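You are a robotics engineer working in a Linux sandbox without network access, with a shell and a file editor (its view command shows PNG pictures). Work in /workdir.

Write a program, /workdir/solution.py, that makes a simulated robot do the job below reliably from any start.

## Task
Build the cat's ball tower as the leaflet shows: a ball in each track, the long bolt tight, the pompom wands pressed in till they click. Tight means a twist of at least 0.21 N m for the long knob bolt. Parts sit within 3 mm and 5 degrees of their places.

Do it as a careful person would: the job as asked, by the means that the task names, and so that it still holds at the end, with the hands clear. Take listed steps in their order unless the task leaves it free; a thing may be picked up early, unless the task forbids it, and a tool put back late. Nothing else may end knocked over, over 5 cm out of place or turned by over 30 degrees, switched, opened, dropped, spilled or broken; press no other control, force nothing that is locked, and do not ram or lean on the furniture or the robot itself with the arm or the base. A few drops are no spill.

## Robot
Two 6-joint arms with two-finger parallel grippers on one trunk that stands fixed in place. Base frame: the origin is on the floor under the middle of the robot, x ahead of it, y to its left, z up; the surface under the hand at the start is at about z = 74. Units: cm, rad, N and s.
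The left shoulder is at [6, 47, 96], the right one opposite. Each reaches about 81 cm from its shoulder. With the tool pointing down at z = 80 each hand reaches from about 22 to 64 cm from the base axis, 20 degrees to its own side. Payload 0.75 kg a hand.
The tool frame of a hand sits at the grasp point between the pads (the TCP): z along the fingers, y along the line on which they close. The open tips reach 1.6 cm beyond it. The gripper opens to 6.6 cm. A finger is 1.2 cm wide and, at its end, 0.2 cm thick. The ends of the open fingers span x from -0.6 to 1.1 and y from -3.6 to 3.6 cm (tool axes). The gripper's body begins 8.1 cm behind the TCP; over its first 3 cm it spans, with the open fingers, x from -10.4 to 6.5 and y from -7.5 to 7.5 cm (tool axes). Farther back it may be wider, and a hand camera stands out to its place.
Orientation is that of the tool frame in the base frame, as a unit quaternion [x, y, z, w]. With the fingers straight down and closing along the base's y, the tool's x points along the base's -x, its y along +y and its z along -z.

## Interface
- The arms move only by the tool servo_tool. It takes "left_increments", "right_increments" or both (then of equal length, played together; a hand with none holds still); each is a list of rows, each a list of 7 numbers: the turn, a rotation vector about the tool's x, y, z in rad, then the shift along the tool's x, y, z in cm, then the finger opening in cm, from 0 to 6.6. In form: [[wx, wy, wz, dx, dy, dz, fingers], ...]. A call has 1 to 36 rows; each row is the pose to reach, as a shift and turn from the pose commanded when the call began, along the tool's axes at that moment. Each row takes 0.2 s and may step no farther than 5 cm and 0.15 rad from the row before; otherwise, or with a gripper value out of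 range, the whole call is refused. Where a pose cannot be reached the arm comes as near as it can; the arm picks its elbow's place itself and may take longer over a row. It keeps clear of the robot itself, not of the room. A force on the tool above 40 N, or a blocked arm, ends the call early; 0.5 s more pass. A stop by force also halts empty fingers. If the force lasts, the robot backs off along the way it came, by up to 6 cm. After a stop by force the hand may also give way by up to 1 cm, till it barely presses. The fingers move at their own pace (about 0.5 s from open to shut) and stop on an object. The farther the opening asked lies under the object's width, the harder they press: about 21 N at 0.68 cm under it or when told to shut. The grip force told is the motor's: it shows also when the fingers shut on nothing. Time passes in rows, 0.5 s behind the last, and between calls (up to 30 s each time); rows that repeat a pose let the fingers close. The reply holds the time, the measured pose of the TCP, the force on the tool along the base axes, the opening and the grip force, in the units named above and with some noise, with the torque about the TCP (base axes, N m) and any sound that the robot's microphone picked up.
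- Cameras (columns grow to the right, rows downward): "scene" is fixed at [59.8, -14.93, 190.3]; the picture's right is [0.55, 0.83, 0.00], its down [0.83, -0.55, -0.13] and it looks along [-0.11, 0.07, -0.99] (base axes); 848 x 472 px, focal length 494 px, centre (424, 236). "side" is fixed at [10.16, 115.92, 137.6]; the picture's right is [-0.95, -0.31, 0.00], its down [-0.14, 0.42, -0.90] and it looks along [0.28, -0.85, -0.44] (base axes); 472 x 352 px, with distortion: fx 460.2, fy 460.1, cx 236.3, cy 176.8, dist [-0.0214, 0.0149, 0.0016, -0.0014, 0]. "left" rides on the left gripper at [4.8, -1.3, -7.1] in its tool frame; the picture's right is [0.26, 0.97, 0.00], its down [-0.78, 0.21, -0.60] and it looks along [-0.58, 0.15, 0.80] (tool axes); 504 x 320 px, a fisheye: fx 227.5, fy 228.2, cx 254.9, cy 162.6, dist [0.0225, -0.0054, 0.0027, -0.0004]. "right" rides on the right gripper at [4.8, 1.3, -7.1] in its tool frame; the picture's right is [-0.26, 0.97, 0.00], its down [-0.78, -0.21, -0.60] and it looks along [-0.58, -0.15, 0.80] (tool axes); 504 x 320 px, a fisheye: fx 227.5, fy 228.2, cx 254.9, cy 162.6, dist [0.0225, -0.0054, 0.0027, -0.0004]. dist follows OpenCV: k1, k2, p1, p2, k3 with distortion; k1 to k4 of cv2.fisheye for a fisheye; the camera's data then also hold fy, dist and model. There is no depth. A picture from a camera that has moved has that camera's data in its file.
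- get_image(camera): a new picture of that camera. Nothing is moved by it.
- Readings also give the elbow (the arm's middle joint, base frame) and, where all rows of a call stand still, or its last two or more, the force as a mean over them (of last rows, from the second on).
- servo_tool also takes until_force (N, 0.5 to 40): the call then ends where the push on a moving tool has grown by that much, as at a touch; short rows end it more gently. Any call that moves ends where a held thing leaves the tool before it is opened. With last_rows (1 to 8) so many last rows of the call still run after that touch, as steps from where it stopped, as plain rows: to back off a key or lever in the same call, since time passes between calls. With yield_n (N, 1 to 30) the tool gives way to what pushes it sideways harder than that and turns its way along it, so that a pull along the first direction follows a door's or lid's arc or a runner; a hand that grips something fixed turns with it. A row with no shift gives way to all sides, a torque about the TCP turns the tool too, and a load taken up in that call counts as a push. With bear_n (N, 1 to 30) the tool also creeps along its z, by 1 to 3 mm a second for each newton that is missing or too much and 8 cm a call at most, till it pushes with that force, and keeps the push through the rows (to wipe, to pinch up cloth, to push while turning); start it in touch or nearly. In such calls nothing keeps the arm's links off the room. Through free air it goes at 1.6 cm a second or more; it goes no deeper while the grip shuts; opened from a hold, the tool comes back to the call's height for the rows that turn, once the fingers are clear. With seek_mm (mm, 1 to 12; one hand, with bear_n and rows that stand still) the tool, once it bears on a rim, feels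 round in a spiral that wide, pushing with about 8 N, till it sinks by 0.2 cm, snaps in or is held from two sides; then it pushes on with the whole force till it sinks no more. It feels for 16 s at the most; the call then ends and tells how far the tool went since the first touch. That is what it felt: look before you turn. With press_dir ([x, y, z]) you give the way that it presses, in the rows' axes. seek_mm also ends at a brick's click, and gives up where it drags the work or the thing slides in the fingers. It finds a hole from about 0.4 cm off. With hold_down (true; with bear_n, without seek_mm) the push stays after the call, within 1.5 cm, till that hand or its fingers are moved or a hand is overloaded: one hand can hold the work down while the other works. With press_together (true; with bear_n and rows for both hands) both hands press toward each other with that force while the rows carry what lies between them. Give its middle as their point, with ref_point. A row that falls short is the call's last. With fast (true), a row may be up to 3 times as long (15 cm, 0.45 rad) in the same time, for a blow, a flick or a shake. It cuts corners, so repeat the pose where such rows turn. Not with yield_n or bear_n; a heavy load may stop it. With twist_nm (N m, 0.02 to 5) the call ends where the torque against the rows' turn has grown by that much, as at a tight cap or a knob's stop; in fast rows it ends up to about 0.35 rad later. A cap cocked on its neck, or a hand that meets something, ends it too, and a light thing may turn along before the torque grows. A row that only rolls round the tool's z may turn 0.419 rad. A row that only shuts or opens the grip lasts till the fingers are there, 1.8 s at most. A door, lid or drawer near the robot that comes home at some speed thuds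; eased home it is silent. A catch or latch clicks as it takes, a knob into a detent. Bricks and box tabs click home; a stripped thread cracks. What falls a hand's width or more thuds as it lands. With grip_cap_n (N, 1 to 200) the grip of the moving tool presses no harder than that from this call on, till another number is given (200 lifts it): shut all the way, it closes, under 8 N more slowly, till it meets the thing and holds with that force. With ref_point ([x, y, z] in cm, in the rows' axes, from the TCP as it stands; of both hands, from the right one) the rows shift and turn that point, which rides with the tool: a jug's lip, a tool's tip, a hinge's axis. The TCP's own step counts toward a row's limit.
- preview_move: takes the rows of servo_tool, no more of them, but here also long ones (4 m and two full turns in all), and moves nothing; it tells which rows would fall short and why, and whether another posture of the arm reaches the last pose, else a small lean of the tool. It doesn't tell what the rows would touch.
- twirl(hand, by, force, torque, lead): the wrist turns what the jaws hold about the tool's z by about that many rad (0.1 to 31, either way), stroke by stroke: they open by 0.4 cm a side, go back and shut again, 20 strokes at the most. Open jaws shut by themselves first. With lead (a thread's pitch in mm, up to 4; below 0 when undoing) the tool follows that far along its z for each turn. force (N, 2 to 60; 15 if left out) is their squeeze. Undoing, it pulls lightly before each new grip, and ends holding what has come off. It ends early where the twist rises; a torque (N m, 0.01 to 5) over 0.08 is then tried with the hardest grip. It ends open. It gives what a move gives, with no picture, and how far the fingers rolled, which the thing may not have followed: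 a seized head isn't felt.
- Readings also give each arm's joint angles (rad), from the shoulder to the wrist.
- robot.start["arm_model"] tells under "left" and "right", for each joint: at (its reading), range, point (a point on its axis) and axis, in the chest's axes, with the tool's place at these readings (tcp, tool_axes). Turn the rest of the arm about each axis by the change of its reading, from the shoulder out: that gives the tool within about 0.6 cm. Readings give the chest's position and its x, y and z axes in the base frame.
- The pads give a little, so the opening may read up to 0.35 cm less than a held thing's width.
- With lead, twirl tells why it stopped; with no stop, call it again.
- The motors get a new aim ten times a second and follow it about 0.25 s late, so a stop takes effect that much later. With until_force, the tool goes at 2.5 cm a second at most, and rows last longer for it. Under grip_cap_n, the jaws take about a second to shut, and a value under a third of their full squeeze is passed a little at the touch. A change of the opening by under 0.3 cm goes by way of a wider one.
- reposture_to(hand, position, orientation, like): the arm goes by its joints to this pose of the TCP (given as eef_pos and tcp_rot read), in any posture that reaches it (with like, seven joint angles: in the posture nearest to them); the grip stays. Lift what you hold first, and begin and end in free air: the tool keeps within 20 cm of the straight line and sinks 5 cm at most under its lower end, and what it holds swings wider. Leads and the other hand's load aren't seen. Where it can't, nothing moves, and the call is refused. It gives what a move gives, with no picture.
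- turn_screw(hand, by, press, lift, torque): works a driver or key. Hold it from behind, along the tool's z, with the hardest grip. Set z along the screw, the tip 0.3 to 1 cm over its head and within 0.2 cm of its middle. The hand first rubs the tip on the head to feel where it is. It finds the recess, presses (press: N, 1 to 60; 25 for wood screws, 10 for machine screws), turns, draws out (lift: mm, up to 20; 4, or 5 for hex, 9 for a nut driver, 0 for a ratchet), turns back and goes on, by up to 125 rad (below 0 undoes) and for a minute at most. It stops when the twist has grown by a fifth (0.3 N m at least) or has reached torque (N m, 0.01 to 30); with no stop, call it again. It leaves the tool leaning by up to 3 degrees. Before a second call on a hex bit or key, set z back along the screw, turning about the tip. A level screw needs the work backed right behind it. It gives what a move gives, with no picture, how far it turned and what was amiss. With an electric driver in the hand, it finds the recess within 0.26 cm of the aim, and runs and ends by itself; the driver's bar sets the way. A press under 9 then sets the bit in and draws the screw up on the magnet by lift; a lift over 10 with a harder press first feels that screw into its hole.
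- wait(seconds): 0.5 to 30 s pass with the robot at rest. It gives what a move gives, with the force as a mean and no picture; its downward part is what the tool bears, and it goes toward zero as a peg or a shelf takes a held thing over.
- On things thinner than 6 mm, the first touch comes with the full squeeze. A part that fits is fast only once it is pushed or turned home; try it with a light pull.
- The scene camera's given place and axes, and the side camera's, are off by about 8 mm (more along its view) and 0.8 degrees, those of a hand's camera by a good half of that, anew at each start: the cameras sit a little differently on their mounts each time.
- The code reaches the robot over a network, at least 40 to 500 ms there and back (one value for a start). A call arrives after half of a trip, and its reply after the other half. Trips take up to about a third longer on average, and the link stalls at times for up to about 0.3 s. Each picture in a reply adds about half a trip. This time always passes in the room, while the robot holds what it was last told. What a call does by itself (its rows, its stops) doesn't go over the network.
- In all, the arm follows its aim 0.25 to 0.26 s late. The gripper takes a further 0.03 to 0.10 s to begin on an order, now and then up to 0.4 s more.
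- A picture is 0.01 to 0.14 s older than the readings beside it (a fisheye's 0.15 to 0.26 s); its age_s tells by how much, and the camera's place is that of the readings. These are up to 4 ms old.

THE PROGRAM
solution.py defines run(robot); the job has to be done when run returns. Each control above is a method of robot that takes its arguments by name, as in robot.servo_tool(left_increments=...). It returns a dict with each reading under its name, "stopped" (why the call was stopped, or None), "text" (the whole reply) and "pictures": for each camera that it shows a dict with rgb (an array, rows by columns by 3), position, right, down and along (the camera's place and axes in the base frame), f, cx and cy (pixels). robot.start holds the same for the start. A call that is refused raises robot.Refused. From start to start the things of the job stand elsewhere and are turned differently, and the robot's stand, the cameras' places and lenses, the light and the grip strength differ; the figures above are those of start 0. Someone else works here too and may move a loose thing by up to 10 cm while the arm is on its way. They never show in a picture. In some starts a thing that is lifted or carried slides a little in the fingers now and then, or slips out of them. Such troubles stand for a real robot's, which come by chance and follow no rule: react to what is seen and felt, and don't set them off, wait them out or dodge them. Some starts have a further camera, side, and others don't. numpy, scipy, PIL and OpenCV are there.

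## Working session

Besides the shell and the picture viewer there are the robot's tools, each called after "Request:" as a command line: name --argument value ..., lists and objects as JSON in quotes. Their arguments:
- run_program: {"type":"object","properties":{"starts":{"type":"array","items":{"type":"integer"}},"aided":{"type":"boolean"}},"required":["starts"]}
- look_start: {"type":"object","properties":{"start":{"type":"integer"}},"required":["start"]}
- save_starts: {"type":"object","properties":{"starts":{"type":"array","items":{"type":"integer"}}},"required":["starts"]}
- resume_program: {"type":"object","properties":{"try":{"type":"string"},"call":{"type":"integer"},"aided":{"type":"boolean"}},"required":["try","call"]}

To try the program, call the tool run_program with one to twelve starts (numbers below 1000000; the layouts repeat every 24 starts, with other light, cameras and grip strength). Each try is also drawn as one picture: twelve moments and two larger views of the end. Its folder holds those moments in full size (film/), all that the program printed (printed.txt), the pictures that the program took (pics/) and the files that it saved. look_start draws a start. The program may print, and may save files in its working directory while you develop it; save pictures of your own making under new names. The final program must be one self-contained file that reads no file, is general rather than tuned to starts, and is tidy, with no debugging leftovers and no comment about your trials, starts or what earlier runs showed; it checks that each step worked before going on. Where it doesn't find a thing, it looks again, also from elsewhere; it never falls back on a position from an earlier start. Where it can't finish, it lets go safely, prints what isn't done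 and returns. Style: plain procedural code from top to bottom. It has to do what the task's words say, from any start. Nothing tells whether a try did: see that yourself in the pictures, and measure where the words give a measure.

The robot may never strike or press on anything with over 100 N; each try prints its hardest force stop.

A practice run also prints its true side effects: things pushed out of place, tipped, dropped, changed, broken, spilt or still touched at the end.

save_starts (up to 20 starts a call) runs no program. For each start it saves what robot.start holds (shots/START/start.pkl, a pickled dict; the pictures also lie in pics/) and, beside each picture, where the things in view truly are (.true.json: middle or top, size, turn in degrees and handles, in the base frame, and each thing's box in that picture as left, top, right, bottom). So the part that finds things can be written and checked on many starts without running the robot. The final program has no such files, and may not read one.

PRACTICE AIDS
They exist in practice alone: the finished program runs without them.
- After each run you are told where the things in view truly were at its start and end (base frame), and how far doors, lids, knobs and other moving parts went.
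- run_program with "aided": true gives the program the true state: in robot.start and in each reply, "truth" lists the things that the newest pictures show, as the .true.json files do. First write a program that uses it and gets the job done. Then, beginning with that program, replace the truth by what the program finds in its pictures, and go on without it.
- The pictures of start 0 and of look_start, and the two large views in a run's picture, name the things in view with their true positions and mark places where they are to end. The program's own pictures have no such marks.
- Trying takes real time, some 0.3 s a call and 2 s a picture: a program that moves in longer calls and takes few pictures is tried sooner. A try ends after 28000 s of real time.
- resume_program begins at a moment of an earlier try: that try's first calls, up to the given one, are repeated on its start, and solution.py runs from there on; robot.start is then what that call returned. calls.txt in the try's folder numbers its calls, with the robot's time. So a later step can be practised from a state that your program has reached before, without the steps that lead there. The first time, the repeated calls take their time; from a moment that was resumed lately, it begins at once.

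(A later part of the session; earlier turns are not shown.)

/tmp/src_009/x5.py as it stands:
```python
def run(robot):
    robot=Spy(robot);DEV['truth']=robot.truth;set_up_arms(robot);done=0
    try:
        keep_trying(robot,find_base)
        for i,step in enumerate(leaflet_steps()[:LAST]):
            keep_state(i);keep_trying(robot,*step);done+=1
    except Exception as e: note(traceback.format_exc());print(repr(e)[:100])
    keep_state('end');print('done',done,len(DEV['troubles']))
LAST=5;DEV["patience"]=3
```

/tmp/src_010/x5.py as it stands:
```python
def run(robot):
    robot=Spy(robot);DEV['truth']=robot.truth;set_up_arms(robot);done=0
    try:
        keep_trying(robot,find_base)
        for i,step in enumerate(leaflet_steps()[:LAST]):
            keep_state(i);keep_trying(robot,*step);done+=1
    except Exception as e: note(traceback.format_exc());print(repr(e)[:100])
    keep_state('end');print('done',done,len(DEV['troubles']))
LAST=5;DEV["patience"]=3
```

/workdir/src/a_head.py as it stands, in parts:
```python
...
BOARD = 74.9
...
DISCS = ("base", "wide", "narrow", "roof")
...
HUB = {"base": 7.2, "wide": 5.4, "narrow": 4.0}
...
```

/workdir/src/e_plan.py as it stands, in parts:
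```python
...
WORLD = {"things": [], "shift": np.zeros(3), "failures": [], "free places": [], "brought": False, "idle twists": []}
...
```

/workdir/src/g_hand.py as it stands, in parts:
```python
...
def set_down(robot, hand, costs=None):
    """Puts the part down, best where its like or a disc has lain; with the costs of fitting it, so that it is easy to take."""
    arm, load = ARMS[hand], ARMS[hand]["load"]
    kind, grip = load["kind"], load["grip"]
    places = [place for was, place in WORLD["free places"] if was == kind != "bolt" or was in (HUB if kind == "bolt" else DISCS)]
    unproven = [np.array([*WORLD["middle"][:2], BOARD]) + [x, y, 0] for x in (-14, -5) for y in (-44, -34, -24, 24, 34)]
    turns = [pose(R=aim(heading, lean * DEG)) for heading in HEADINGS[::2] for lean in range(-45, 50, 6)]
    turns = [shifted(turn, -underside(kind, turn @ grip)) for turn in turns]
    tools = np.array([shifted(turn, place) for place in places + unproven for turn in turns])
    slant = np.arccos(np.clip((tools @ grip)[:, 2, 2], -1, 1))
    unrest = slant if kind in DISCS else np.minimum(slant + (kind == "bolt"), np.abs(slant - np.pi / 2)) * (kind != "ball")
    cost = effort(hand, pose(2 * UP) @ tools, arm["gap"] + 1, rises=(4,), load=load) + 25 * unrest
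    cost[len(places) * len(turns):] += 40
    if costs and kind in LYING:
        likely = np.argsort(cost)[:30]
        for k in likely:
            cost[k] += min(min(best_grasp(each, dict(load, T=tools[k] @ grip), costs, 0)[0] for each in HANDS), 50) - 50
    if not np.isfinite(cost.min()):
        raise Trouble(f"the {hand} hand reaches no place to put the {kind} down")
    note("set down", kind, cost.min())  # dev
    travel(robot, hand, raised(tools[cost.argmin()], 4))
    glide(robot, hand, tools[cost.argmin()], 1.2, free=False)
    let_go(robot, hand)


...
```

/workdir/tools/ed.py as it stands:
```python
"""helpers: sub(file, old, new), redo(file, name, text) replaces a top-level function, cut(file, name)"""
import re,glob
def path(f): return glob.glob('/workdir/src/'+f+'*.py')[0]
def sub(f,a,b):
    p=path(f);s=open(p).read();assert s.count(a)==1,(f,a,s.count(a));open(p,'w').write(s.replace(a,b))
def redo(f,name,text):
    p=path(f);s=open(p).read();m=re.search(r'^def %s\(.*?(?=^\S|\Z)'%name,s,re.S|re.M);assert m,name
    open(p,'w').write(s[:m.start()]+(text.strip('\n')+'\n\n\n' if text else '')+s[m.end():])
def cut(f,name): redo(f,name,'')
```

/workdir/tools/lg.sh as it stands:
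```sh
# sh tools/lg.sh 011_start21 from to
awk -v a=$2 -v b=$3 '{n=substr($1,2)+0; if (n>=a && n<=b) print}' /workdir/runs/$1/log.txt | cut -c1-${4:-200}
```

```bash
cd /workdir && cat > tools/t.py <<'E'
import sys; sys.path.insert(0,'tools')
from ed import *
sub('g','''    places = [place for was, place in WORLD["free places"] if was == kind != "bolt" or was in (HUB if kind == "bolt" else DISCS)]
    unproven = [np.array([*WORLD["middle"][:2], BOARD]) + [x, y, 0] for x in (-14, -5) for y in (-44, -34, -24, 24, 34)]
''','''    roomy = HUB if kind == "bolt" else DISCS
    places = [(place, 10 * (was not in roomy)) for was, place in WORLD["free places"] if was == kind != "bolt" or was in roomy]
    places += [(np.array([*WORLD["middle"][:2], BOARD]) + [x, y, 0], 40) for x in (-14, -5) for y in (-44, -34, -24, 24, 34)]
''')
sub('g','for place in places + unproven for turn in turns])','for place, _ in places for turn in turns])')
sub('g','''    cost[len(places) * len(turns):] += 40
''','''    cost += np.repeat([doubt for _, doubt in places], len(turns))
''')
sub('g','''np.minimum(slant + (kind == "bolt"), np''','''np.minimum(slant + {"bolt": 1, "wand": 0.3}.get(kind, 0), np''')
sub('g','best where its like or a disc has lain;','best where a disc has lain;')
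E
python3 tools/t.py; sh tools/lg.sh 015_start52 615 800 150 | grep "part bolt\|error\|view\|TROUBLE" | head -40 | cut -c1-105; sh tools/lg.sh 015_start66 585 596 150 | grep -v "tilt\|trim"
```

```text
[635 1020s]    part bolt foot [ 2.77 -4.65 22.7 ] axis [-1.63  9.82] yaw 42.84 F [-12.8  -1.1  -4.2]
[637 1030s] view [ 7.4  22.51 33.1 ]
[639 1030s]    part bolt foot [ 1.12 -2.68 19.31] axis [0.61 0.29] yaw 51.94 F [ 3.6 -0.3  2.4]
[640 1030s]    part bolt foot [ 0.87 -2.06 19.  ] axis [ 1.36 -1.52] yaw 51.92 F [ 3.6 -0.3  2.4]
[643 1036s]    part bolt foot [-0.07  0.05 17.05] axis [ 0.33 -0.04] yaw 49.17 F [ 3.1 -0.4  3.8]
[644 1036s]    part bolt foot [ 0.01 -0.17 16.39] axis [-0.97  3.65] yaw 49.19 F [ 3.1 -0.4  3.8]
[647 1040s]    part bolt foot [ 0.16  0.   17.18] axis [-0.1   0.09] yaw 49.96 F [ 2.3 -0.4  2.8]
[648 1040s]    part bolt foot [ 0.14 -0.02 17.84] axis [ 1.61 -4.47] yaw 49.97 F [ 2.3 -0.4  2.8]
[651 1044s]    part bolt foot [-0.1   0.15 17.05] axis [-0.13  0.  ] yaw 49.66 F [ 2.  -0.4  3.2]
[652 1044s]    part bolt foot [-0.07  0.13 16.56] axis [-0.83  1.83] yaw 49.66 F [ 2.  -0.4  3.2]
[657 1049s]    part bolt foot [-0.06 -0.03 15.96] axis [-0.11  0.97] yaw 49.58 F [-8.6 -0.4 -0.7]
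[658 1049s]    part bolt foot [-0.1   0.07 16.56] axis [0.02 0.66] yaw 49.58 F [-8.6 -0.4 -0.7]
[658 1049s]   error [-0.01 -0.04 -0.  ]
[660 1052s]    part bolt foot [-0.17  0.07 18.5 ] axis [0.09 0.28] yaw 49.95 F [-1.   0.  -6.2]
[661 1052s]    part bolt foot [-0.17  0.08 18.56] axis [ 1.8  -4.43] yaw 49.94 F [-1.   0.  -6.2]
[664 1056s]    part bolt foot [-0.13 -0.01 16.88] axis [-0.19 -0.05] yaw 49.92 F [2.4 1.6 3.9]
[665 1056s]    part bolt foot [-0.09 -0.06 16.48] axis [-1.84  4.43] yaw 49.91 F [2.4 1.6 3.9]
[668 1060s]    part bolt foot [ 0.13 -0.13 17.33] axis [-0.18 -0.07] yaw 50.03 F [2.5 0.1 3.4]
[669 1060s]    part bolt foot [ 0.13 -0.2  17.63] axis [-0.18  0.09] yaw 50.03 F [2.5 0.1 3.4]
[683 1073s]    part bolt foot [ 0.01 -0.02 16.02] axis [ 0.46 -0.57] yaw 49.36 F [ 3.3 -0.5  3. ]
[684 1073s]    part bolt foot [ 0.03 -0.01 16.52] axis [ 0.43 -0.59] yaw 49.36 F [ 3.3 -0.5  3. ]
[684 1073s]   error [-0.03 -0.09 -0.  ]
[686 1076s]    part bolt foot [-0.09  0.05 18.41] axis [ 0.54 -0.63] yaw 50.1 F [-1.1  1.2 -5.4]
[687 1076s]    part bolt foot [-0.08  0.   18.07] axis [ 1.1  -2.12] yaw 50.09 F [-1.1  1.2 -5.4]
[690 1080s]    part bolt foot [-0.14 -0.06 16.92] axis [ 0.26 -0.16] yaw 49.59 F [2.6 0.6 4.2]
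[691 1080s]    part bolt foot [-0.13 -0.01 16.56] axis [-0.4   1.56] yaw 49.6 F [2.6 0.6 4.2]
[696 1085s]    part bolt foot [ 0.02 -0.03 16.05] axis [-0.48  2.15] yaw 49.29 F [-11.3  -0.5  -1.2]
[697 1085s]    part bolt foot [ 0.03 -0.11 16.55] axis [-0.23  1.56] yaw 49.28 F [-11.3  -0.5  -1.2]
[697 1085s]   error [-0.02 -0.06 -0.  ]
[699 1088s]    part bolt foot [-0.02 -0.44 18.35] axis [0.21 0.72] yaw 49.27 F [-0.9  0.2 -5.5]
[700 1088s]    part bolt foot [-0.03 -0.44 18.11] axis [ 0.55 -0.18] yaw 49.27 F [-0.9  0.2 -5.5]
[703 1091s]    part bolt foot [-0.01 -0.08 17.02] axis [-0.17 -0.04] yaw 50.01 F [2.4 0.  3.5]
[704 1091s]    part bolt foot [-0.02 -0.02 16.54] axis [-0.74  1.43] yaw 50.01 F [2.4 0.  3.5]
[709 1096s]    part bolt foot [ 0.15  0.03 16.07] axis [-0.35  0.48] yaw 48.5 F [-5.6  0.2  0.5]
[710 1096s]    part bolt foot [ 0.15 -0.03 16.52] axis [-0.26  0.31] yaw 48.5 F [-5.6  0.2  0.5]
[710 1096s]   error [-0.03 -0.09 -0.  ]
[712 1099s]    part bolt foot [ 0.09  0.04 18.5 ] axis [-0.39 -0.1 ] yaw 49.86 F [-1.2  0.9 -6.2]
[713 1099s]    part bolt foot [ 0.1   0.06 18.56] axis [ 1.18 -4.52] yaw 49.9 F [-1.2  0.9 -6.2]
[716 1103s]    part bolt foot [-0.2   0.04 16.93] axis [0.24 0.15] yaw 49.74 F [2.  0.5 3.3]
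[717 1103s]    part bolt foot [-0.2   0.02 16.73] axis [-1.33  4.58] yaw 49.77 F [2.  0.5 3.3]
[593 1175s] lower 1.0/17.8 0.9/14.6 0.9/13.2 0.8/11.7 0.1/10.3 0.5/9.1 0.9/7.5 0.4/5.6 1.2/4.9 1.3/4.1 0.4/3.2 0.9/1.2 0.5/0.1
[594 1175s] look 171 right
[594 1175s]   fit tower q 0.78 [ 52.35 -25.85  76.76] axis [ 0. -0.  1.] [-0.04  0.01  0.02  0.17  0.12  0.16]
[594 1175s]    part bolt foot [ 0.05  0.07 16.09] axis [0.41 0.52] yaw 50.02 F [ 4.  -0.5  2.5]
[595 1175s] look 172 left
[595 1175s]   fit tower q 0.87 [ 50.14 -27.35  76.82] axis [-0.  0.  1.] [ 0.03  0.03 -0.   -0.   -0.    0.16]
[595 1175s]   fit bolt q 0.39 [ 52.79 -26.33 111.36] axis [ 0.03 -0.05  1.  ] [ 0.22 -0.65 -0.17  3.1   1.07 -0.03]
[595 1175s] TROUBLE the bolt is not to be seen over the tower 
```

```bash
cd /workdir && wc -l src/*.py && cat tools/build.sh && cat src/x5.py && sh tools/build.sh src/x5.py && wc solution.py && cat tools/fake.py
```

```text
   139 src/a_head.py
   318 src/b_arm.py
   421 src/c_vision.py
   126 src/d_find.py
   308 src/e_plan.py
   270 src/f_map.py
   317 src/g_hand.py
   435 src/h_fit.py
   108 src/k_main.py
    60 src/x0.py
    83 src/x1.py
    90 src/x2.py
    75 src/x3.py
    19 src/x4.py
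     1 src/x5.py
    42 src/x6.py
    16 src/x7.py
    79 src/y_dev.py
  2907 total
cd /workdir; cat src/[a-w]_*.py src/y_dev.py $1 > solution.py; python3 -c "import solution"
DEV["patience"]=9
  2522  16099 121339 solution.py
"""crude kinematic stand-in for logic tests: python3 tools/fake.py START [solution file]"""
import sys,os,importlib.util
sys.path.insert(0,'/workdir/tools')
from dev import *
from truth import truth
class Refused(Exception): pass
COL={'base':(30,130,125),'wide':(225,125,30),'narrow':(215,180,50),'roof':(40,160,150)}
class Fake:
    Refused=Refused
    def __init__(s,n):
        s.start=d=pickle.load(open(f'/workdir/shots/{n}/start.pkl','rb'));take_readings(d);s.t=0;s.pics=0;s.calls=0
        s.cmd={h:ARMS[h]['tool'].copy() for h in HANDS};s.q={h:joints(h,s.cmd[h]) for h in HANDS};s.gap={h:6.6 for h in HANDS};s.hold={h:None for h in HANDS}
        s.things=[];rng=np.random.default_rng(n)
        for t in truth(n):
            k=[k for k in ('base','wide','narrow','roof','post','cat ball') if k in t['name']]
            if not k: continue
            k=k[0].replace('cat ','');c=np.array(t['centre']);R=rot_z((t['yaw']+90)*DEG)
            if k in DISCS: c[2]=t['foot_top_z'][0]-SHAPES[k][0][1]
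            if k=='post' and t['tilt']>45: R=R@rot_y(np.pi/2)
            if all(length(o['T'][:3,3]-c)>.5 for o in s.things): s.things.append({'kind':k,'T':pose(c,R)})
        s.b=b=s.things[0]['T'][:3,3];area=np.array([b[0]-25,b[0]+18.5,b[1]-62,b[1]+58]);cam=camera(d['pictures']['scene'])
        for h in HANDS: cover_arm(cam,h,.5)
        off=b-spot(cam,'base',around(b,5),TABLE)[0][1][:3,3];off[2]=0
        for k in('bolt','wand'): s.things+=[{'kind':k,'T':shifted(T,off)} for sc,T in spot(cam,k,area)[:COUNTS[k]] if sc>.45]
        for k,c in COUNTS.items():
            while sum(t['kind']==k for t in s.things)<c:
                p=b*[1,1,0]+[rng.uniform(-21,-8),rng.uniform(-45,-10) if k=='wand' else rng.uniform(10,45),TABLE-SHAPES[k][0][1]]
                if min(distance_to(t['kind'],t['T'],np.array([[*p,0]])) for t in s.things)>4: s.things.append({'kind':k,'T':pose(p)})
        s.things.append({'kind':'tube','T':pose([b[0]+11.3,b[1]-18.3,82.9])})
        s.meta={k:dict(v) for k,v in d['pictures'].items()};s.turned=0
        for h in HANDS: d['pictures'][h]=s.render(h)
    def tool(s,h): return tool_pose(h,s.q[h])
    def render(s,name):
        p=dict(s.meta[name])
        if name in HANDS:
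            T=s.tool(name)@nominal_mount(name);p.update(position=T[:3,3],right=T[:3,0],down=T[:3,1],along=T[:3,2])
        cam=camera(p);im=np.zeros(p['rgb'].shape,np.uint8);im[:]=(170,125,85);eye=cam['T'][:3,3]
        def fill(P,c):
            P=P[unit(P-eye)@cam['T'][:3,2]>-.1]
            if len(P)>2: cv2.fillConvexPoly(im,cv2.convexHull(np.round(np.clip(project(cam,P),-2000,2000)*16).astype(np.int32)),c,cv2.LINE_8,4)
        def ring(T,c,r): return apply(T,circle(np.array(c,float),r,64,'',0)[0])
        def cyl(T,r,z0,z1,c):
            Z=np.linspace(z0,z1,2+int((z1-z0)/1.5))
            for a,b in zip(Z,Z[1:]): fill(np.vstack([ring(T,a*UP,r),ring(T,b*UP,r)]),c)
        if name=='scene': fill(s.b*[1,1,0]+np.array([[19.5,-20,74],[19.5,20,74],[28,20,100],[28,-20,100]]),(235,235,235))
        for t in sorted(s.things,key=lambda t:(round(t['T'][2,3]+(3 if t['kind']=='ball' else 0)*.4),-length(t['T'][:3,3]-eye))):
            k,T=t['kind'],t['T'];S=SHAPES[k]
            if k in DISCS:
                c=np.array(COL[k]);cyl(T,*S[0],(c*.8).tolist());top=1.4*(k=='roof')
                fill(ring(T,top*UP,HUB.get(k,1.5)),(c*1.1).tolist());fill(ring(T,top*UP,.38),(20,20,20))
                for hp in hole_places(k): fill(ring(T,hp,.51),(20,20,20))
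            elif k=='ball': fill(sphere_edge(T[:3,3],BALL,eye,'')[0],(220,40,30))
            elif k=='tube': cyl(T,*S[0],(220,185,130));fill(ring(T,0*UP,.4),(50,40,30))
            elif k=='bolt': cyl(T,*S[0],(170,170,170));cyl(T,*S[1],(25,25,25))
            else:
                for c in S[:3]: cyl(T,*c,(235,232,225))
                if k=='wand': fill(sphere_edge(apply(T,POMPOM_HEIGHT*UP),POMPOM,eye,'')[0],(240,130,170))
        for h in HANDS:
            for side in(-1,1):
                rings=[[(x,side*(s.gap[h]/2+y),z) for x in(x0,x1) for y in(y0,y1)] for z,x0,x1,y0,y1 in FINGER]
                for a,b in zip(rings,rings[1:]): fill(apply(s.tool(h),a+b),(30,30,32))
        p['rgb']=im;return p
    def reply(s,stopped=None,text=''):
        s.calls+=1;r={'stopped':stopped,'text':text,'heard':'snap' if text else None,'time_s':s.t}
        for h in HANDS:
            T=s.tool(h);r.update({h+'_eef_pos':T[:3,3],h+'_tcp_rot':Rotation.from_matrix(T[:3,:3]).as_quat(),h+'_finger_gap':s.gap[h],h+'_contact_force':[0,0,0],h+'_wrist_torque':[0,0,np.random.normal(.05,.04)+(np.clip(.2*(s.turned-8),0,.36) if s.hold[h] and s.hold[h][2] else 0)],h+'_grasp_force':0})
        return r
    def get_image(s,camera): s.pics+=1;s.t+=.5;return {'pictures':{camera:s.render(camera)},'text':'','stopped':None}
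    def wait(s,seconds): s.t+=seconds;return s.reply()
    def servo_tool(s,**k):
        text='';stopped=None
        for h in HANDS:
            rows=k.get(h+'_increments')
            if not rows: continue
            assert len(rows)<=36
            T0=s.cmd[h];last=np.zeros(7)
            for r in np.array(rows):
                assert length(r[3:6]-last[3:6])<=5 and length(rotvec(rot(r[:3])@rot(last[:3]).T))<=.15 and 0<=r[6]<=6.6,(r,last)
                last=r;s.cmd[h]=T0@pose(r[3:6],rot(r[:3]));m,b=friction(h,s.q[h]);c=joints(h,s.cmd[h])-m;q0=s.q[h];s.q[h]=np.clip(s.q[h],c-b,c+b);s.t+=.2
                if s.hold[h] and s.hold[h][0]['kind'] not in('ball','bolt'):
                    t,g,_=s.hold[h];P=s.tool(h)@g
                    if length((P[:3,3]-s.b)[:2])<9:
                        floor=max(o['T'][2,3] for o in s.things if o is not t and o['kind'] in DISCS and length((o['T'][:3,3]-s.b)[:2])<3)+{'post':1.5,'wand':1.2,'roof':5.2}.get(t['kind'],5)-3*(t['kind'] in DISCS and not any(o['kind']=='post' and length((o['T'][:3,3]-s.b)[:2])<4 for o in s.things))
                        z0=(tool_pose(h,q0)@g)[2,3]
                        if P[2,3]<floor and P[2,3]<z0: s.q[h]=q0+(s.q[h]-q0)*np.clip((z0-floor)/(z0-P[2,3]),0,1)
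                T=s.tool(h);held=s.hold[h]
                if held and r[6]>s.gap[h]:
                    s.hold[h]=None;t=held[0]
                    if t['kind']=='wand': pass
                    if t['kind']=='bolt' and t['T'][2,2]>.95 and not any(s.hold.values()): s.drops=getattr(s,'drops',0)+1;t['T']=pose(s.b+(18. if s.drops>1 else 28.7)*UP)
                    held=None
                if held:
                    if held[2]:
                        s.turned+=abs(rotvec(T@held[1]@inverse(held[0]['T']))[2])
                    held[0]['T']=T@held[1]
                    if held[2] and s.turned>8.7 and 'twist_nm' in k: stopped='twist';break
                    if held[0]['kind']=='wand' and 'until_force' in k: text='a click'
                else:
                    if r[6]<.05:
                        P=np.array([[*apply(T,PINCH-z*UP),0] for z in (0,.5,1,1.5)]);d,i=min((distance_to(t['kind'],t['T'],P),i) for i,t in enumerate(s.things));t=s.things[i]
                        if d<.35:
                            knob=t['kind']=='bolt' and length(P[0,:3]-t['T'][:3,3])<1.5
                            s.hold[h]=(t,inverse(T)@t['T'],knob);s.gap[h]=(3 if knob else WIDTHS[t['kind']])-.12;continue
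                    s.gap[h]=r[6]
        s.t+=.8;return s.reply(stopped,text)
if __name__=='__main__':
    n=int(sys.argv[1]);f=Fake(n);d=f'/tmp/fake/{n}';os.makedirs(d,exist_ok=True);os.system(f'rm -f {d}/*')
    spec=importlib.util.spec_from_file_location('sol',sys.argv[2] if len(sys.argv)>2 else '/workdir/solution.py');S=importlib.util.module_from_spec(spec);spec.loader.exec_module(S)
    os.chdir(d);t0=time.process_time();S.run(f);print(n,'sim %.0fs pics %d calls %d cpu %.0fs'%(f.t,f.pics,f.calls,time.process_time()-t0))
```

```bash
cd /workdir && (OMP_NUM_THREADS=1 timeout 560 python3 tools/fake.py 1 > /tmp/f1.txt 2>&1 &) ; cat src/a_head.py src/b_arm.py
```

```text
"""Builds the cat's ball tower.

Lengths are in cm, angles in rad unless named in degrees, and poses are 4 x 4 matrices in the base frame.
"""
from itertools import product

import cv2
import numpy as np
from scipy import ndimage
from scipy.optimize import nnls
from scipy.spatial.distance import cdist
from scipy.spatial.transform import Rotation

HANDS = ("left", "right")
UP = np.array([0.0, 0.0, 1.0])
DEG = np.pi / 180
TABLE = 74.0
BOARD = 74.9
GROUND = (TABLE + BOARD) / 2

# Every thing is a stack of cylinders (radius, bottom, top) about its own z.
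SHAPES = {
    "base": [(11.8, -2.8, 0.0)],
    "wide": [(10.0, -2.0, 0.0)],
    "narrow": [(8.6, -2.0, 0.0)],
    "roof": [(7.0, -2.2, 0.0), (1.5, 0.0, 1.4)],
    "post": [(0.51, -2.35, -1.45), (0.81, -1.45, 1.45), (0.51, 1.45, 2.35)],
    "ball": [(1.1, -1.8, 1.8), (1.8, -1.1, 1.1)],
    "bolt": [(0.27, -18.7, -0.8), (1.5, -0.8, 0.8)],
    "wand": [(0.51, -2.05, -1.15), (0.81, -1.15, 1.1), (0.35, 1.1, 4.8), (1.3, 4.8, 7.5)],
    "shaft": [(0.28, -18.7, -12.7), (0.28, -12.7, -6.7), (0.28, -6.7, -0.8)],
    "thread": [(0.29, -18.7, -15.8)],
    "knob": [(1.5, -0.8, 0.8)],
    "tower": [(10.0, 0.0, 5.0), (8.6, 5.0, 10.0), (3.2, 10.0, 14.0)],
    "mast": [(2.3, 0.0, 16.0)],
    "tube": [(0.9, -8.5, 0.0)],
    "leaflet": [(26.0, -2.0, 0.0)],
}
DISCS = ("base", "wide", "narrow", "roof")
COUNTS = {"base": 1, "wide": 1, "narrow": 1, "roof": 1, "ball": 3, "wand": 3, "bolt": 1, "post": 9}
WIDTHS = {"wide": 0.4, "narrow": 0.4, "roof": 3.0, "ball": 3.6, "wand": 1.6, "bolt": 0.6, "post": 1.6}
HUB = {"base": 7.2, "wide": 5.4, "narrow": 4.0}
GROOVE, RIM, BEVEL = 1.5, 0.4, 0.08
PIN = 0.9
POST_RING = 2.4
WAND_RING = 5.0
BALL = 1.8
POMPOM, POMPOM_HEIGHT = 1.37, 6.15
SHAFT = 17.9
TIGHT = 0.21
# By how much the bolt's twist grows once the knob bears, in N m a rad.
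TWIST_RISE = 0.17


# ---------------------------------------------------------------- geometry

def unit(v):
    v = np.asarray(v, float)
    return v / np.maximum(np.linalg.norm(v, axis=-1, keepdims=True), 1e-12)


def length(v):
    return np.linalg.norm(v, axis=-1)


def wrap(angle, period=2 * np.pi):
    return (angle + period / 2) % period - period / 2


def bearing(v):
    return np.arctan2(v[1], v[0])


def level(angle):
    angle = np.asarray(angle, float)
    return np.stack([np.cos(angle), np.sin(angle), 0 * angle], -1)


def rot_x(a):
    c, s = np.cos(a), np.sin(a)
    return np.array([[1, 0, 0], [0, c, -s], [0, s, c]])


def rot_y(a):
    c, s = np.cos(a), np.sin(a)
    return np.array([[c, 0, s], [0, 1, 0], [-s, 0, c]])


def rot_z(a):
    c, s = np.cos(a), np.sin(a)
    return np.array([[c, -s, 0], [s, c, 0], [0, 0, 1]])


def rot(vector):
    return cv2.Rodrigues(np.array(vector, float))[0]


def rotvec(R):
    return Rotation.from_matrix(R[:3, :3]).as_rotvec()


def swing(a, b):
    """The shortest turn that takes direction a to direction b."""
    axis = np.cross(a, b)
    return rot(unit(axis) * np.arctan2(length(axis), np.dot(a, b)))


def pose(position=(0, 0, 0), R=None):
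    T = np.eye(4)
    T[:3, 3] = position
    if R is not None:
        T[:3, :3] = R
    return T


def inverse(T):
    return pose(-T[:3, :3].T @ T[:3, 3], T[:3, :3].T)


def apply(T, points):
    return np.asarray(points, float) @ T[:3, :3].T + T[:3, 3]


def shifted(T, shift):
    return pose(T[:3, 3] + shift, T[:3, :3])


def raised(T, height):
    return shifted(T, height * UP)


def nudged(T, step):
    return pose(T[:3, 3] + step[:3], rot(step[3:]) @ T[:3, :3])


def step_to(A, B):
    return np.r_[B[:3, 3] - A[:3, 3], rotvec(B[:3, :3] @ A[:3, :3].T)]


# ---------------------------------------------------------------- arms

UPPER_ARM, FOREARM, HAND_LENGTH, SHOULDER_ZERO = 30.594, 30.0, 19.98, 1.375
LOWEST = np.array([-2.25, -1.15, 0.3, -2.55, 0.08, -3.02])
HIGHEST = np.array([2.25, 1.218, 2.75, 2.55, 2.17, 3.02])
RESERVE = np.array([0.09, 0.003, 0.08, 0.09, 0.05, 0.09])
SOFTNESS = np.array([4.0, 4.0, 5.0, 10.0, 8.0, 10.0]) / 1000
PINCH = np.array([0.25, 0.0, 1.1])
# Cross-sections of a finger: z, least x, greatest x, inner y, outer y.
FINGER = np.array([(1.6, -0.25, 0.75, 0.0, 0.2), (-0.5, -1.0, 1.2, 0.2, 1.1), (-2.8, -1.83, 1.66, 0.43, 2.1),
                   (-3.7, -2.15, 1.9, 0.5, 2.4), (-4.6, -2.5, 2.7, 0.55, 2.6), (-5.6, -2.8, 3.05, 0.6, 2.7),
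                   (-6.4, -2.8, 3.0, 0.6, 2.8), (-8.0, -2.8, 2.7, 0.6, 3.2)])
# Spheres (x, y, z, radius) round the rest of the hand.
PALM = np.array([(0, y, -9.8, 2.5) for y in (-5.3, -2.7, 0, 2.7, 5.3)]
                + [(5.4, y, -8.1, 1.4) for y in (-1.3, 1.3)] + [(-8.8, y, -11.9, 3.0) for y in (-0.7, 0.7)]
                + [(-0.5, 0, -12, 3.7), (0, 0, -16, 3.5), (0, 0, -20, 4.0)])
# An arm's tilt turns its tool's orientation as read into the one it really has; all poses here are the real ones.
ARMS = {hand: {"tilt": np.eye(3)} for hand in HANDS}
SOUNDS = []


class Trouble(Exception):
    """A step did not work out."""


# A picture with nothing of use in it can also leave the sums without a result.
MISHAPS = (Trouble, ValueError, IndexError, ArithmeticError, cv2.error)


def other(hand):
    return "left" if hand == "right" else "right"


def tool_pose(hand, q):
    waist = rot_z(q[0])
    forearm = waist @ rot_y(q[1] + q[2] - np.pi / 2)
    R = forearm @ rot_x(q[3]) @ rot_y(q[4]) @ rot_x(q[5]) @ rot_y(np.pi / 2)
    upper = waist @ rot_y(q[1] - SHOULDER_ZERO)
    reach = UPPER_ARM * upper[:, 0] + FOREARM * forearm[:, 0] + HAND_LENGTH * R[:, 2]
    return pose(ARMS[hand]["shoulder"] + reach, ARMS[hand]["tilt"] @ R)


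def joints(hand, T):
    """Joint angles for one pose or many; beyond its reach the arm is stretched."""
    R = ARMS[hand]["tilt"].T @ T[..., :3, :3]
    wrist = T[..., :3, 3] - HAND_LENGTH * R[..., 2] - ARMS[hand]["shoulder"]
    waist = np.arctan2(wrist[..., 1], wrist[..., 0])
    rise = np.arcsin(wrist[..., 2] / length(wrist))
    d = np.clip(length(wrist), 5, 60.45)
    above = np.arccos((UPPER_ARM ** 2 + d * d - FOREARM ** 2) / (2 * UPPER_ARM * d))
    dip = np.arccos((FOREARM ** 2 + d * d - UPPER_ARM ** 2) / (2 * FOREARM * d)) - rise
    out = level(waist)
    x = out * np.cos(dip)[..., None] - UP * np.sin(dip)[..., None]
    z = out * np.sin(dip)[..., None] + UP * np.cos(dip)[..., None]
    W = np.stack([x, level(waist + np.pi / 2), z], -2) @ R
    shoulder = SHOULDER_ZERO - rise - above
    return np.stack([waist, shoulder, np.pi / 2 - shoulder + dip, np.arctan2(W[..., 1, 2], -W[..., 2, 2]),
                     np.arccos(np.clip(W[..., 0, 2], -1, 1)), np.arctan2(W[..., 0, 1], -W[..., 0, 0])], -1)


def slack(hand, T):
    """The least angle by which the joints stay inside their working range; below zero out of reach."""
    q = joints(hand, T)
    return (np.minimum(q - LOWEST, HIGHEST - q) - RESERVE).min(-1)


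def strain(hand, T):
    """A cost for joints near their limits and for a wrist that is nearly straight; infinite out of reach."""
    margin, bend = slack(hand, T), joints(hand, T)[..., 4]
    return np.where(margin > 0, 80 * np.maximum(0.3 - margin, 0) ** 2 + 30 * np.maximum(0.62 - bend, 0) ** 2, np.inf)


def jacobian_at(hand, q):
    T = tool_pose(hand, q)
    return np.array([step_to(T, tool_pose(hand, q + d)) for d in np.eye(6) * 1e-4]).T / 1e-4


def friction(hand, q):
    """By how much each joint's command has to lead it: the middle and the half width of the band in which it sticks."""
    out = max(length((apply(tool_pose(hand, q), [0, 0, -14]) - ARMS[hand]["shoulder"])[:2]) - 31, -8)
    return (np.array([0, -0.65 * out, 1, 0, -2, 0]) / 1000, np.array([3.5, 15 + 0.32 * out, 6, 3, 4, 3]) / 1000)


def listen(reply):
    if reply.get("heard"):
        SOUNDS.append(str(reply["heard"]))
    return reply


def take_readings(reply):
    for hand, arm in ARMS.items():
        arm["tool"] = pose(reply[hand + "_eef_pos"], arm["tilt"] @ Rotation.from_quat(reply[hand + "_tcp_rot"]).as_matrix())
        arm["gap"] = reply[hand + "_finger_gap"]
        arm["force"] = np.array(reply[hand + "_contact_force"])
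        arm["torque"] = np.array(reply[hand + "_wrist_torque"])
    return listen(reply)


def set_up_arms(robot):
    take_readings(robot.start)
    for hand, arm in ARMS.items():
        shoulder = np.add(robot.start["arm_model"][hand]["point"][1], robot.start["chest position"])
        arm.update(shoulder=shoulder, command=arm["tool"], opening=6.6, drift=np.zeros(6), play=np.zeros(6), trust=0.5, load=None)
        arm["eye"] = camera(robot.start["pictures"][hand])
        arm["eye"]["T"] = arm["mount"] = find_mount(arm["eye"], hand, arm["gap"])
        cover_fingers(arm["eye"], np.eye(4), 6.6)


def forget_command(hand):
    """After a call that ends by itself the command lies near the tool; the next free move tells the rest."""
    ARMS[hand].update(command=ARMS[hand]["tool"], trust=0.0)


def resting(hand):
    """Whether something bears the tool up with more force than the joints' friction can feign."""
    return ARMS[hand]["force"][2] > 17


def row(hand, T):
    arm = ARMS[hand]
    step, axes = step_to(arm["command"], T), arm["command"][:3, :3].T
    return [float(value) for value in (*axes @ step[3:], *axes @ arm["tilt"] @ step[:3], arm["opening"])]


def send(robot, hand, commands, **options):
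    """Plays commanded poses, one a row. Gives the last reply."""
    arm = ARMS[hand]
    rows = [arm["command"]]
    for T in commands:
        start, step = rows[-1], step_to(rows[-1], T)
        count = int(max(length(step[:3]) / 4.9, length(step[3:]) / 0.147)) + 1
        rows += [nudged(start, step * (k + 1) / count) for k in range(count)]
    for first in range(1, len(rows), 36):
        part = rows[first:first + 36]
        try:
            reply = take_readings(robot.servo_tool(**{hand + "_increments": [row(hand, T) for T in part]}, **options))
        except robot.Refused as refusal:
            raise Trouble(f"a move was refused: {refusal}")
        arm["command"] = part[-1]
        short = any("out of reach" in name for name in reply)
        if reply["stopped"] or short:
            forget_command(hand)
            break
    if arm["load"] and arm["gap"] < 0.4 * WIDTHS[arm["load"]["kind"]] - 0.06:
        arm["load"]["state"], arm["load"] = "loose", None
        raise Trouble("a part slipped out of the fingers")
    if short or reply["stopped"] and not options:
        raise Trouble("the arm was stopped on its way")
    return reply


def follow(robot, hand, path, push=None, rest=1, free=True, **options):
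    """Takes the joints along a path, one entry a row, leading each by its friction and by a wanted push (N)."""
    arm = ARMS[hand]
    start = joints(hand, arm["tool"])
    middle, band = friction(hand, start)
    state = np.clip((joints(hand, arm["command"]) - start - arm["drift"] - middle) / band, -1, 1)
    path = np.array([start] + list(path))
    commands = []
    for k in range(1, len(path)):
        state = np.clip(state + (path[min(k + 1, len(path) - 1)] - path[k - 1]) / 0.001, -1, 1)
        middle, band = friction(hand, path[k])
        q = path[k] + middle + band * state + arm["drift"]
        if push is not None:
            q = q + SOFTNESS * (jacobian_at(hand, path[k])[:3].T @ push[k - 1]) / 100
        commands.append(tool_pose(hand, np.clip(q, LOWEST, HIGHEST)))
    arm["play"] = state
    reply = send(robot, hand, commands + commands[-1:] * rest, **options)
    if free and not reply["stopped"] and not resting(hand):
        miss = np.clip(path[-1] - joints(hand, arm["tool"]), -0.04, 0.04)
        arm["drift"] = np.clip(arm["drift"] + (1 - arm["trust"]) * miss * (np.abs(state) > 0.9), -0.06, 0.06)
        arm["trust"] = 0.5
    return reply


def paced(hand, path, speed):
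    """Picks rows from a finely divided joint path so that the tool starts and stops gently."""
    poses = [tool_pose(hand, q) for q in path]
    steps = np.array([step_to(a, b) for a, b in zip(poses, poses[1:])])
    cost = np.max([length(steps[:, :3]), length(steps[:, 3:]) * 32, np.abs(np.diff(path, axis=0)).max(1) * 26], 0)
    along = np.r_[0, np.cumsum(cost + 1e-6)]
    count = 1
    while True:
        k = np.arange(count)
        strides = np.minimum(speed * np.minimum(0.3 + 0.5 * k, 0.15 + 0.35 * k[::-1]), speed)
        if strides.sum() >= along[-1]:
            break
        count += 1
    marks = np.cumsum(strides) * along[-1] / strides.sum()
    return np.array([np.interp(marks, along, joint) for joint in np.transpose(path)]).T


def line(A, B, count):
    step = step_to(A, B)
    return np.array([nudged(A, step * share) for share in np.linspace(0, 1, count)])


def glide(robot, hand, goal, speed=2.5, **options):
    """A straight move; speed in cm a row."""
    return follow(robot, hand, paced(hand, joints(hand, line(ARMS[hand]["tool"], goal, 16)), speed), **options)


def miss_at(hand, goal, point):
    """The shift and turn that a point riding with the tool still has to make."""
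    return step_to(ARMS[hand]["tool"] @ pose(point), goal @ pose(point))


def inch(robot, hand, miss, point):
    """One small step, made mostly by the joints that need not turn back for it."""
    arm = ARMS[hand]
    q = joints(hand, arm["tool"])
    jacobian = jacobian_at(hand, q)
    jacobian[:3] += np.cross(jacobian[3:].T, arm["tool"][:3, :3] @ point).T
    weight = np.array([30, 30, 12, 45, 45, 60])
    reluctance = np.array([150, 60, 100, 40, 40, 20]) + np.array([225, 900, 150, 60, 60, 30]) * [1 - arm["play"], 1 + arm["play"]]
    system = np.vstack([np.hstack([jacobian, -jacobian]) * weight[:, None], np.diag(reluctance.ravel())])
    step = np.subtract(*nnls(system, np.r_[miss * weight, np.zeros(12)])[0].reshape(2, 6))
    play = np.where(np.abs(step) > 0.0006, np.sign(step), arm["play"])
    step = np.clip(step, -0.03, 0.03) + 0.6 * friction(hand, q)[1] * (play - arm["play"])
    arm["play"] = play
    send(robot, hand, [tool_pose(hand, np.clip(joints(hand, arm["command"]) + step, LOWEST, HIGHEST))])


def trim(robot, hand, goal, point=PINCH, within=0.1):
    for _ in range(4):
        miss = miss_at(hand, goal, point)
        note("trim", miss * [1, 1, 1, 57, 57, 57])  # dev
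        if length(miss * [1, 1, 0.6, 0, 0, 2]) < within or ARMS[hand]["force"][2] > 12 and miss[2] < 0:
            break
        inch(robot, hand, miss, point)


def settle(robot, hand, goal, point=PINCH, within=0.1, speed=1.5):
    """A straight move that ends exactly."""
    for _ in range(2):
        glide(robot, hand, goal, speed)
        if length(miss_at(hand, goal, point)[:3]) < 0.5 or resting(hand):
            break
    trim(robot, hand, goal, point, within)


def adjust(robot, hand, goal, point=PINCH, within=0.12):
    """Like settle, but by small steps alone where the tool is nearly there."""
    far = length(miss_at(hand, goal, point) * [1, 1, 1, 12, 12, 12]) > 0.6
    (settle if far else trim)(robot, hand, goal, point, within)


def relax(robot, hand):
    """Takes all push off the tool where it stands."""
    q = joints(hand, ARMS[hand]["tool"])
    send(robot, hand, [tool_pose(hand, q + friction(hand, q)[0] + ARMS[hand]["drift"])] * 2)


def stretched(hand, T, most):
    """The pose, leant outward about the finger ends as little as it takes to keep the shoulder off its stop."""
    point = apply(T, PINCH)
    axis = level(bearing(point - ARMS[hand]["shoulder"]) - np.pi / 2)
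    poses = np.array([pinching(point, rot(lean * axis) @ T[:3, :3]) for lean in np.linspace(0, most, 25)])
    return poses[np.maximum(joints(hand, poses)[:, 1], HIGHEST[1] - 0.003).argmin()]


def touch_down(robot, hand, way):
    """Goes on along the fingers, this far at most, until they rest on the table."""
    arm, start = ARMS[hand], ARMS[hand]["tool"]
    for depth in np.arange(0.6, way, 0.3):
        goal = stretched(hand, drawn_back(start, -depth), 15 * DEG)
        if joints(hand, goal)[1] > HIGHEST[1]:
            break
        follow(robot, hand, [np.clip(joints(hand, goal), LOWEST, HIGHEST)], free=False)
        note("touch", depth, miss_at(hand, goal, PINCH)[:3], arm["force"])  # dev
        if arm["force"][2] > 11 and miss_at(hand, goal, PINCH)[2] < -0.3:
            return relax(robot, hand)


def fingers(robot, hand, opening, **options):
    ARMS[hand]["opening"] = float(np.clip(opening, 0, 6.6))
    return send(robot, hand, [ARMS[hand]["command"]] * 2, **options)


def aim(heading, lean=0.0):
    """The tool pointing down with its camera facing the heading, the fingers swung that way by lean."""
    return rot_z(heading) @ rot_y(-lean) @ np.diag([-1.0, 1.0, -1.0])


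def hand_spheres(gap):
    """Spheres (x, y, z, radius) in the tool's frame that stand for a hand; its fingers are bare points."""
    heights = np.array([1.6, 1.1, 0.5, -0.2, -1.0, -1.9, -2.8, -3.7, -4.6, -5.6, -6.8])
    x0, x1, y0, y1 = (np.interp(-heights, -FINGER[:, 0], column) for column in FINGER.T[1:])
    points = [np.stack([x, side * (gap / 2 + y), heights, 0 * x], 1)
              for side in (-1, 1) for x in (x0, (x0 + x1) / 2, x1) for y in (y0, y1)]
    return np.vstack(points + [PALM])


def placed(T, spheres):
    """Spheres that ride on one pose or many, in the base frame."""
    centres = spheres[:, :3] @ np.swapaxes(T[..., :3, :3], -1, -2) + T[..., None, :3, 3]
    return np.concatenate([centres, np.broadcast_to(spheres[:, 3:], centres.shape[:-1] + (1,))], -1)


def link_spheres(hand, T):
    q = joints(hand, T)
    shoulder, wrist = ARMS[hand]["shoulder"], T[..., None, :3, 3] - HAND_LENGTH * T[..., None, :3, 2]
    rise = SHOULDER_ZERO - q[..., 1:2]
    elbow = (shoulder + UPPER_ARM * (level(q[..., 0]) * np.cos(rise) + UP * np.sin(rise)))[..., None, :]
    shares = np.linspace(0, 1, 7)[:-1, None]
    centres = np.concatenate([shoulder + (elbow - shoulder) * shares, elbow + (wrist - elbow) * shares], -2)
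    return np.concatenate([centres, np.full(centres.shape[:-1] + (1,), 4.3)], -1)


def pinching(point, R):
    """The tool's pose with this orientation and the middle of its finger ends on this point."""
    return pose(np.asarray(point, float) - R @ PINCH, R)


def drawn_back(T, distance):
    return T @ pose(-distance * UP)
```

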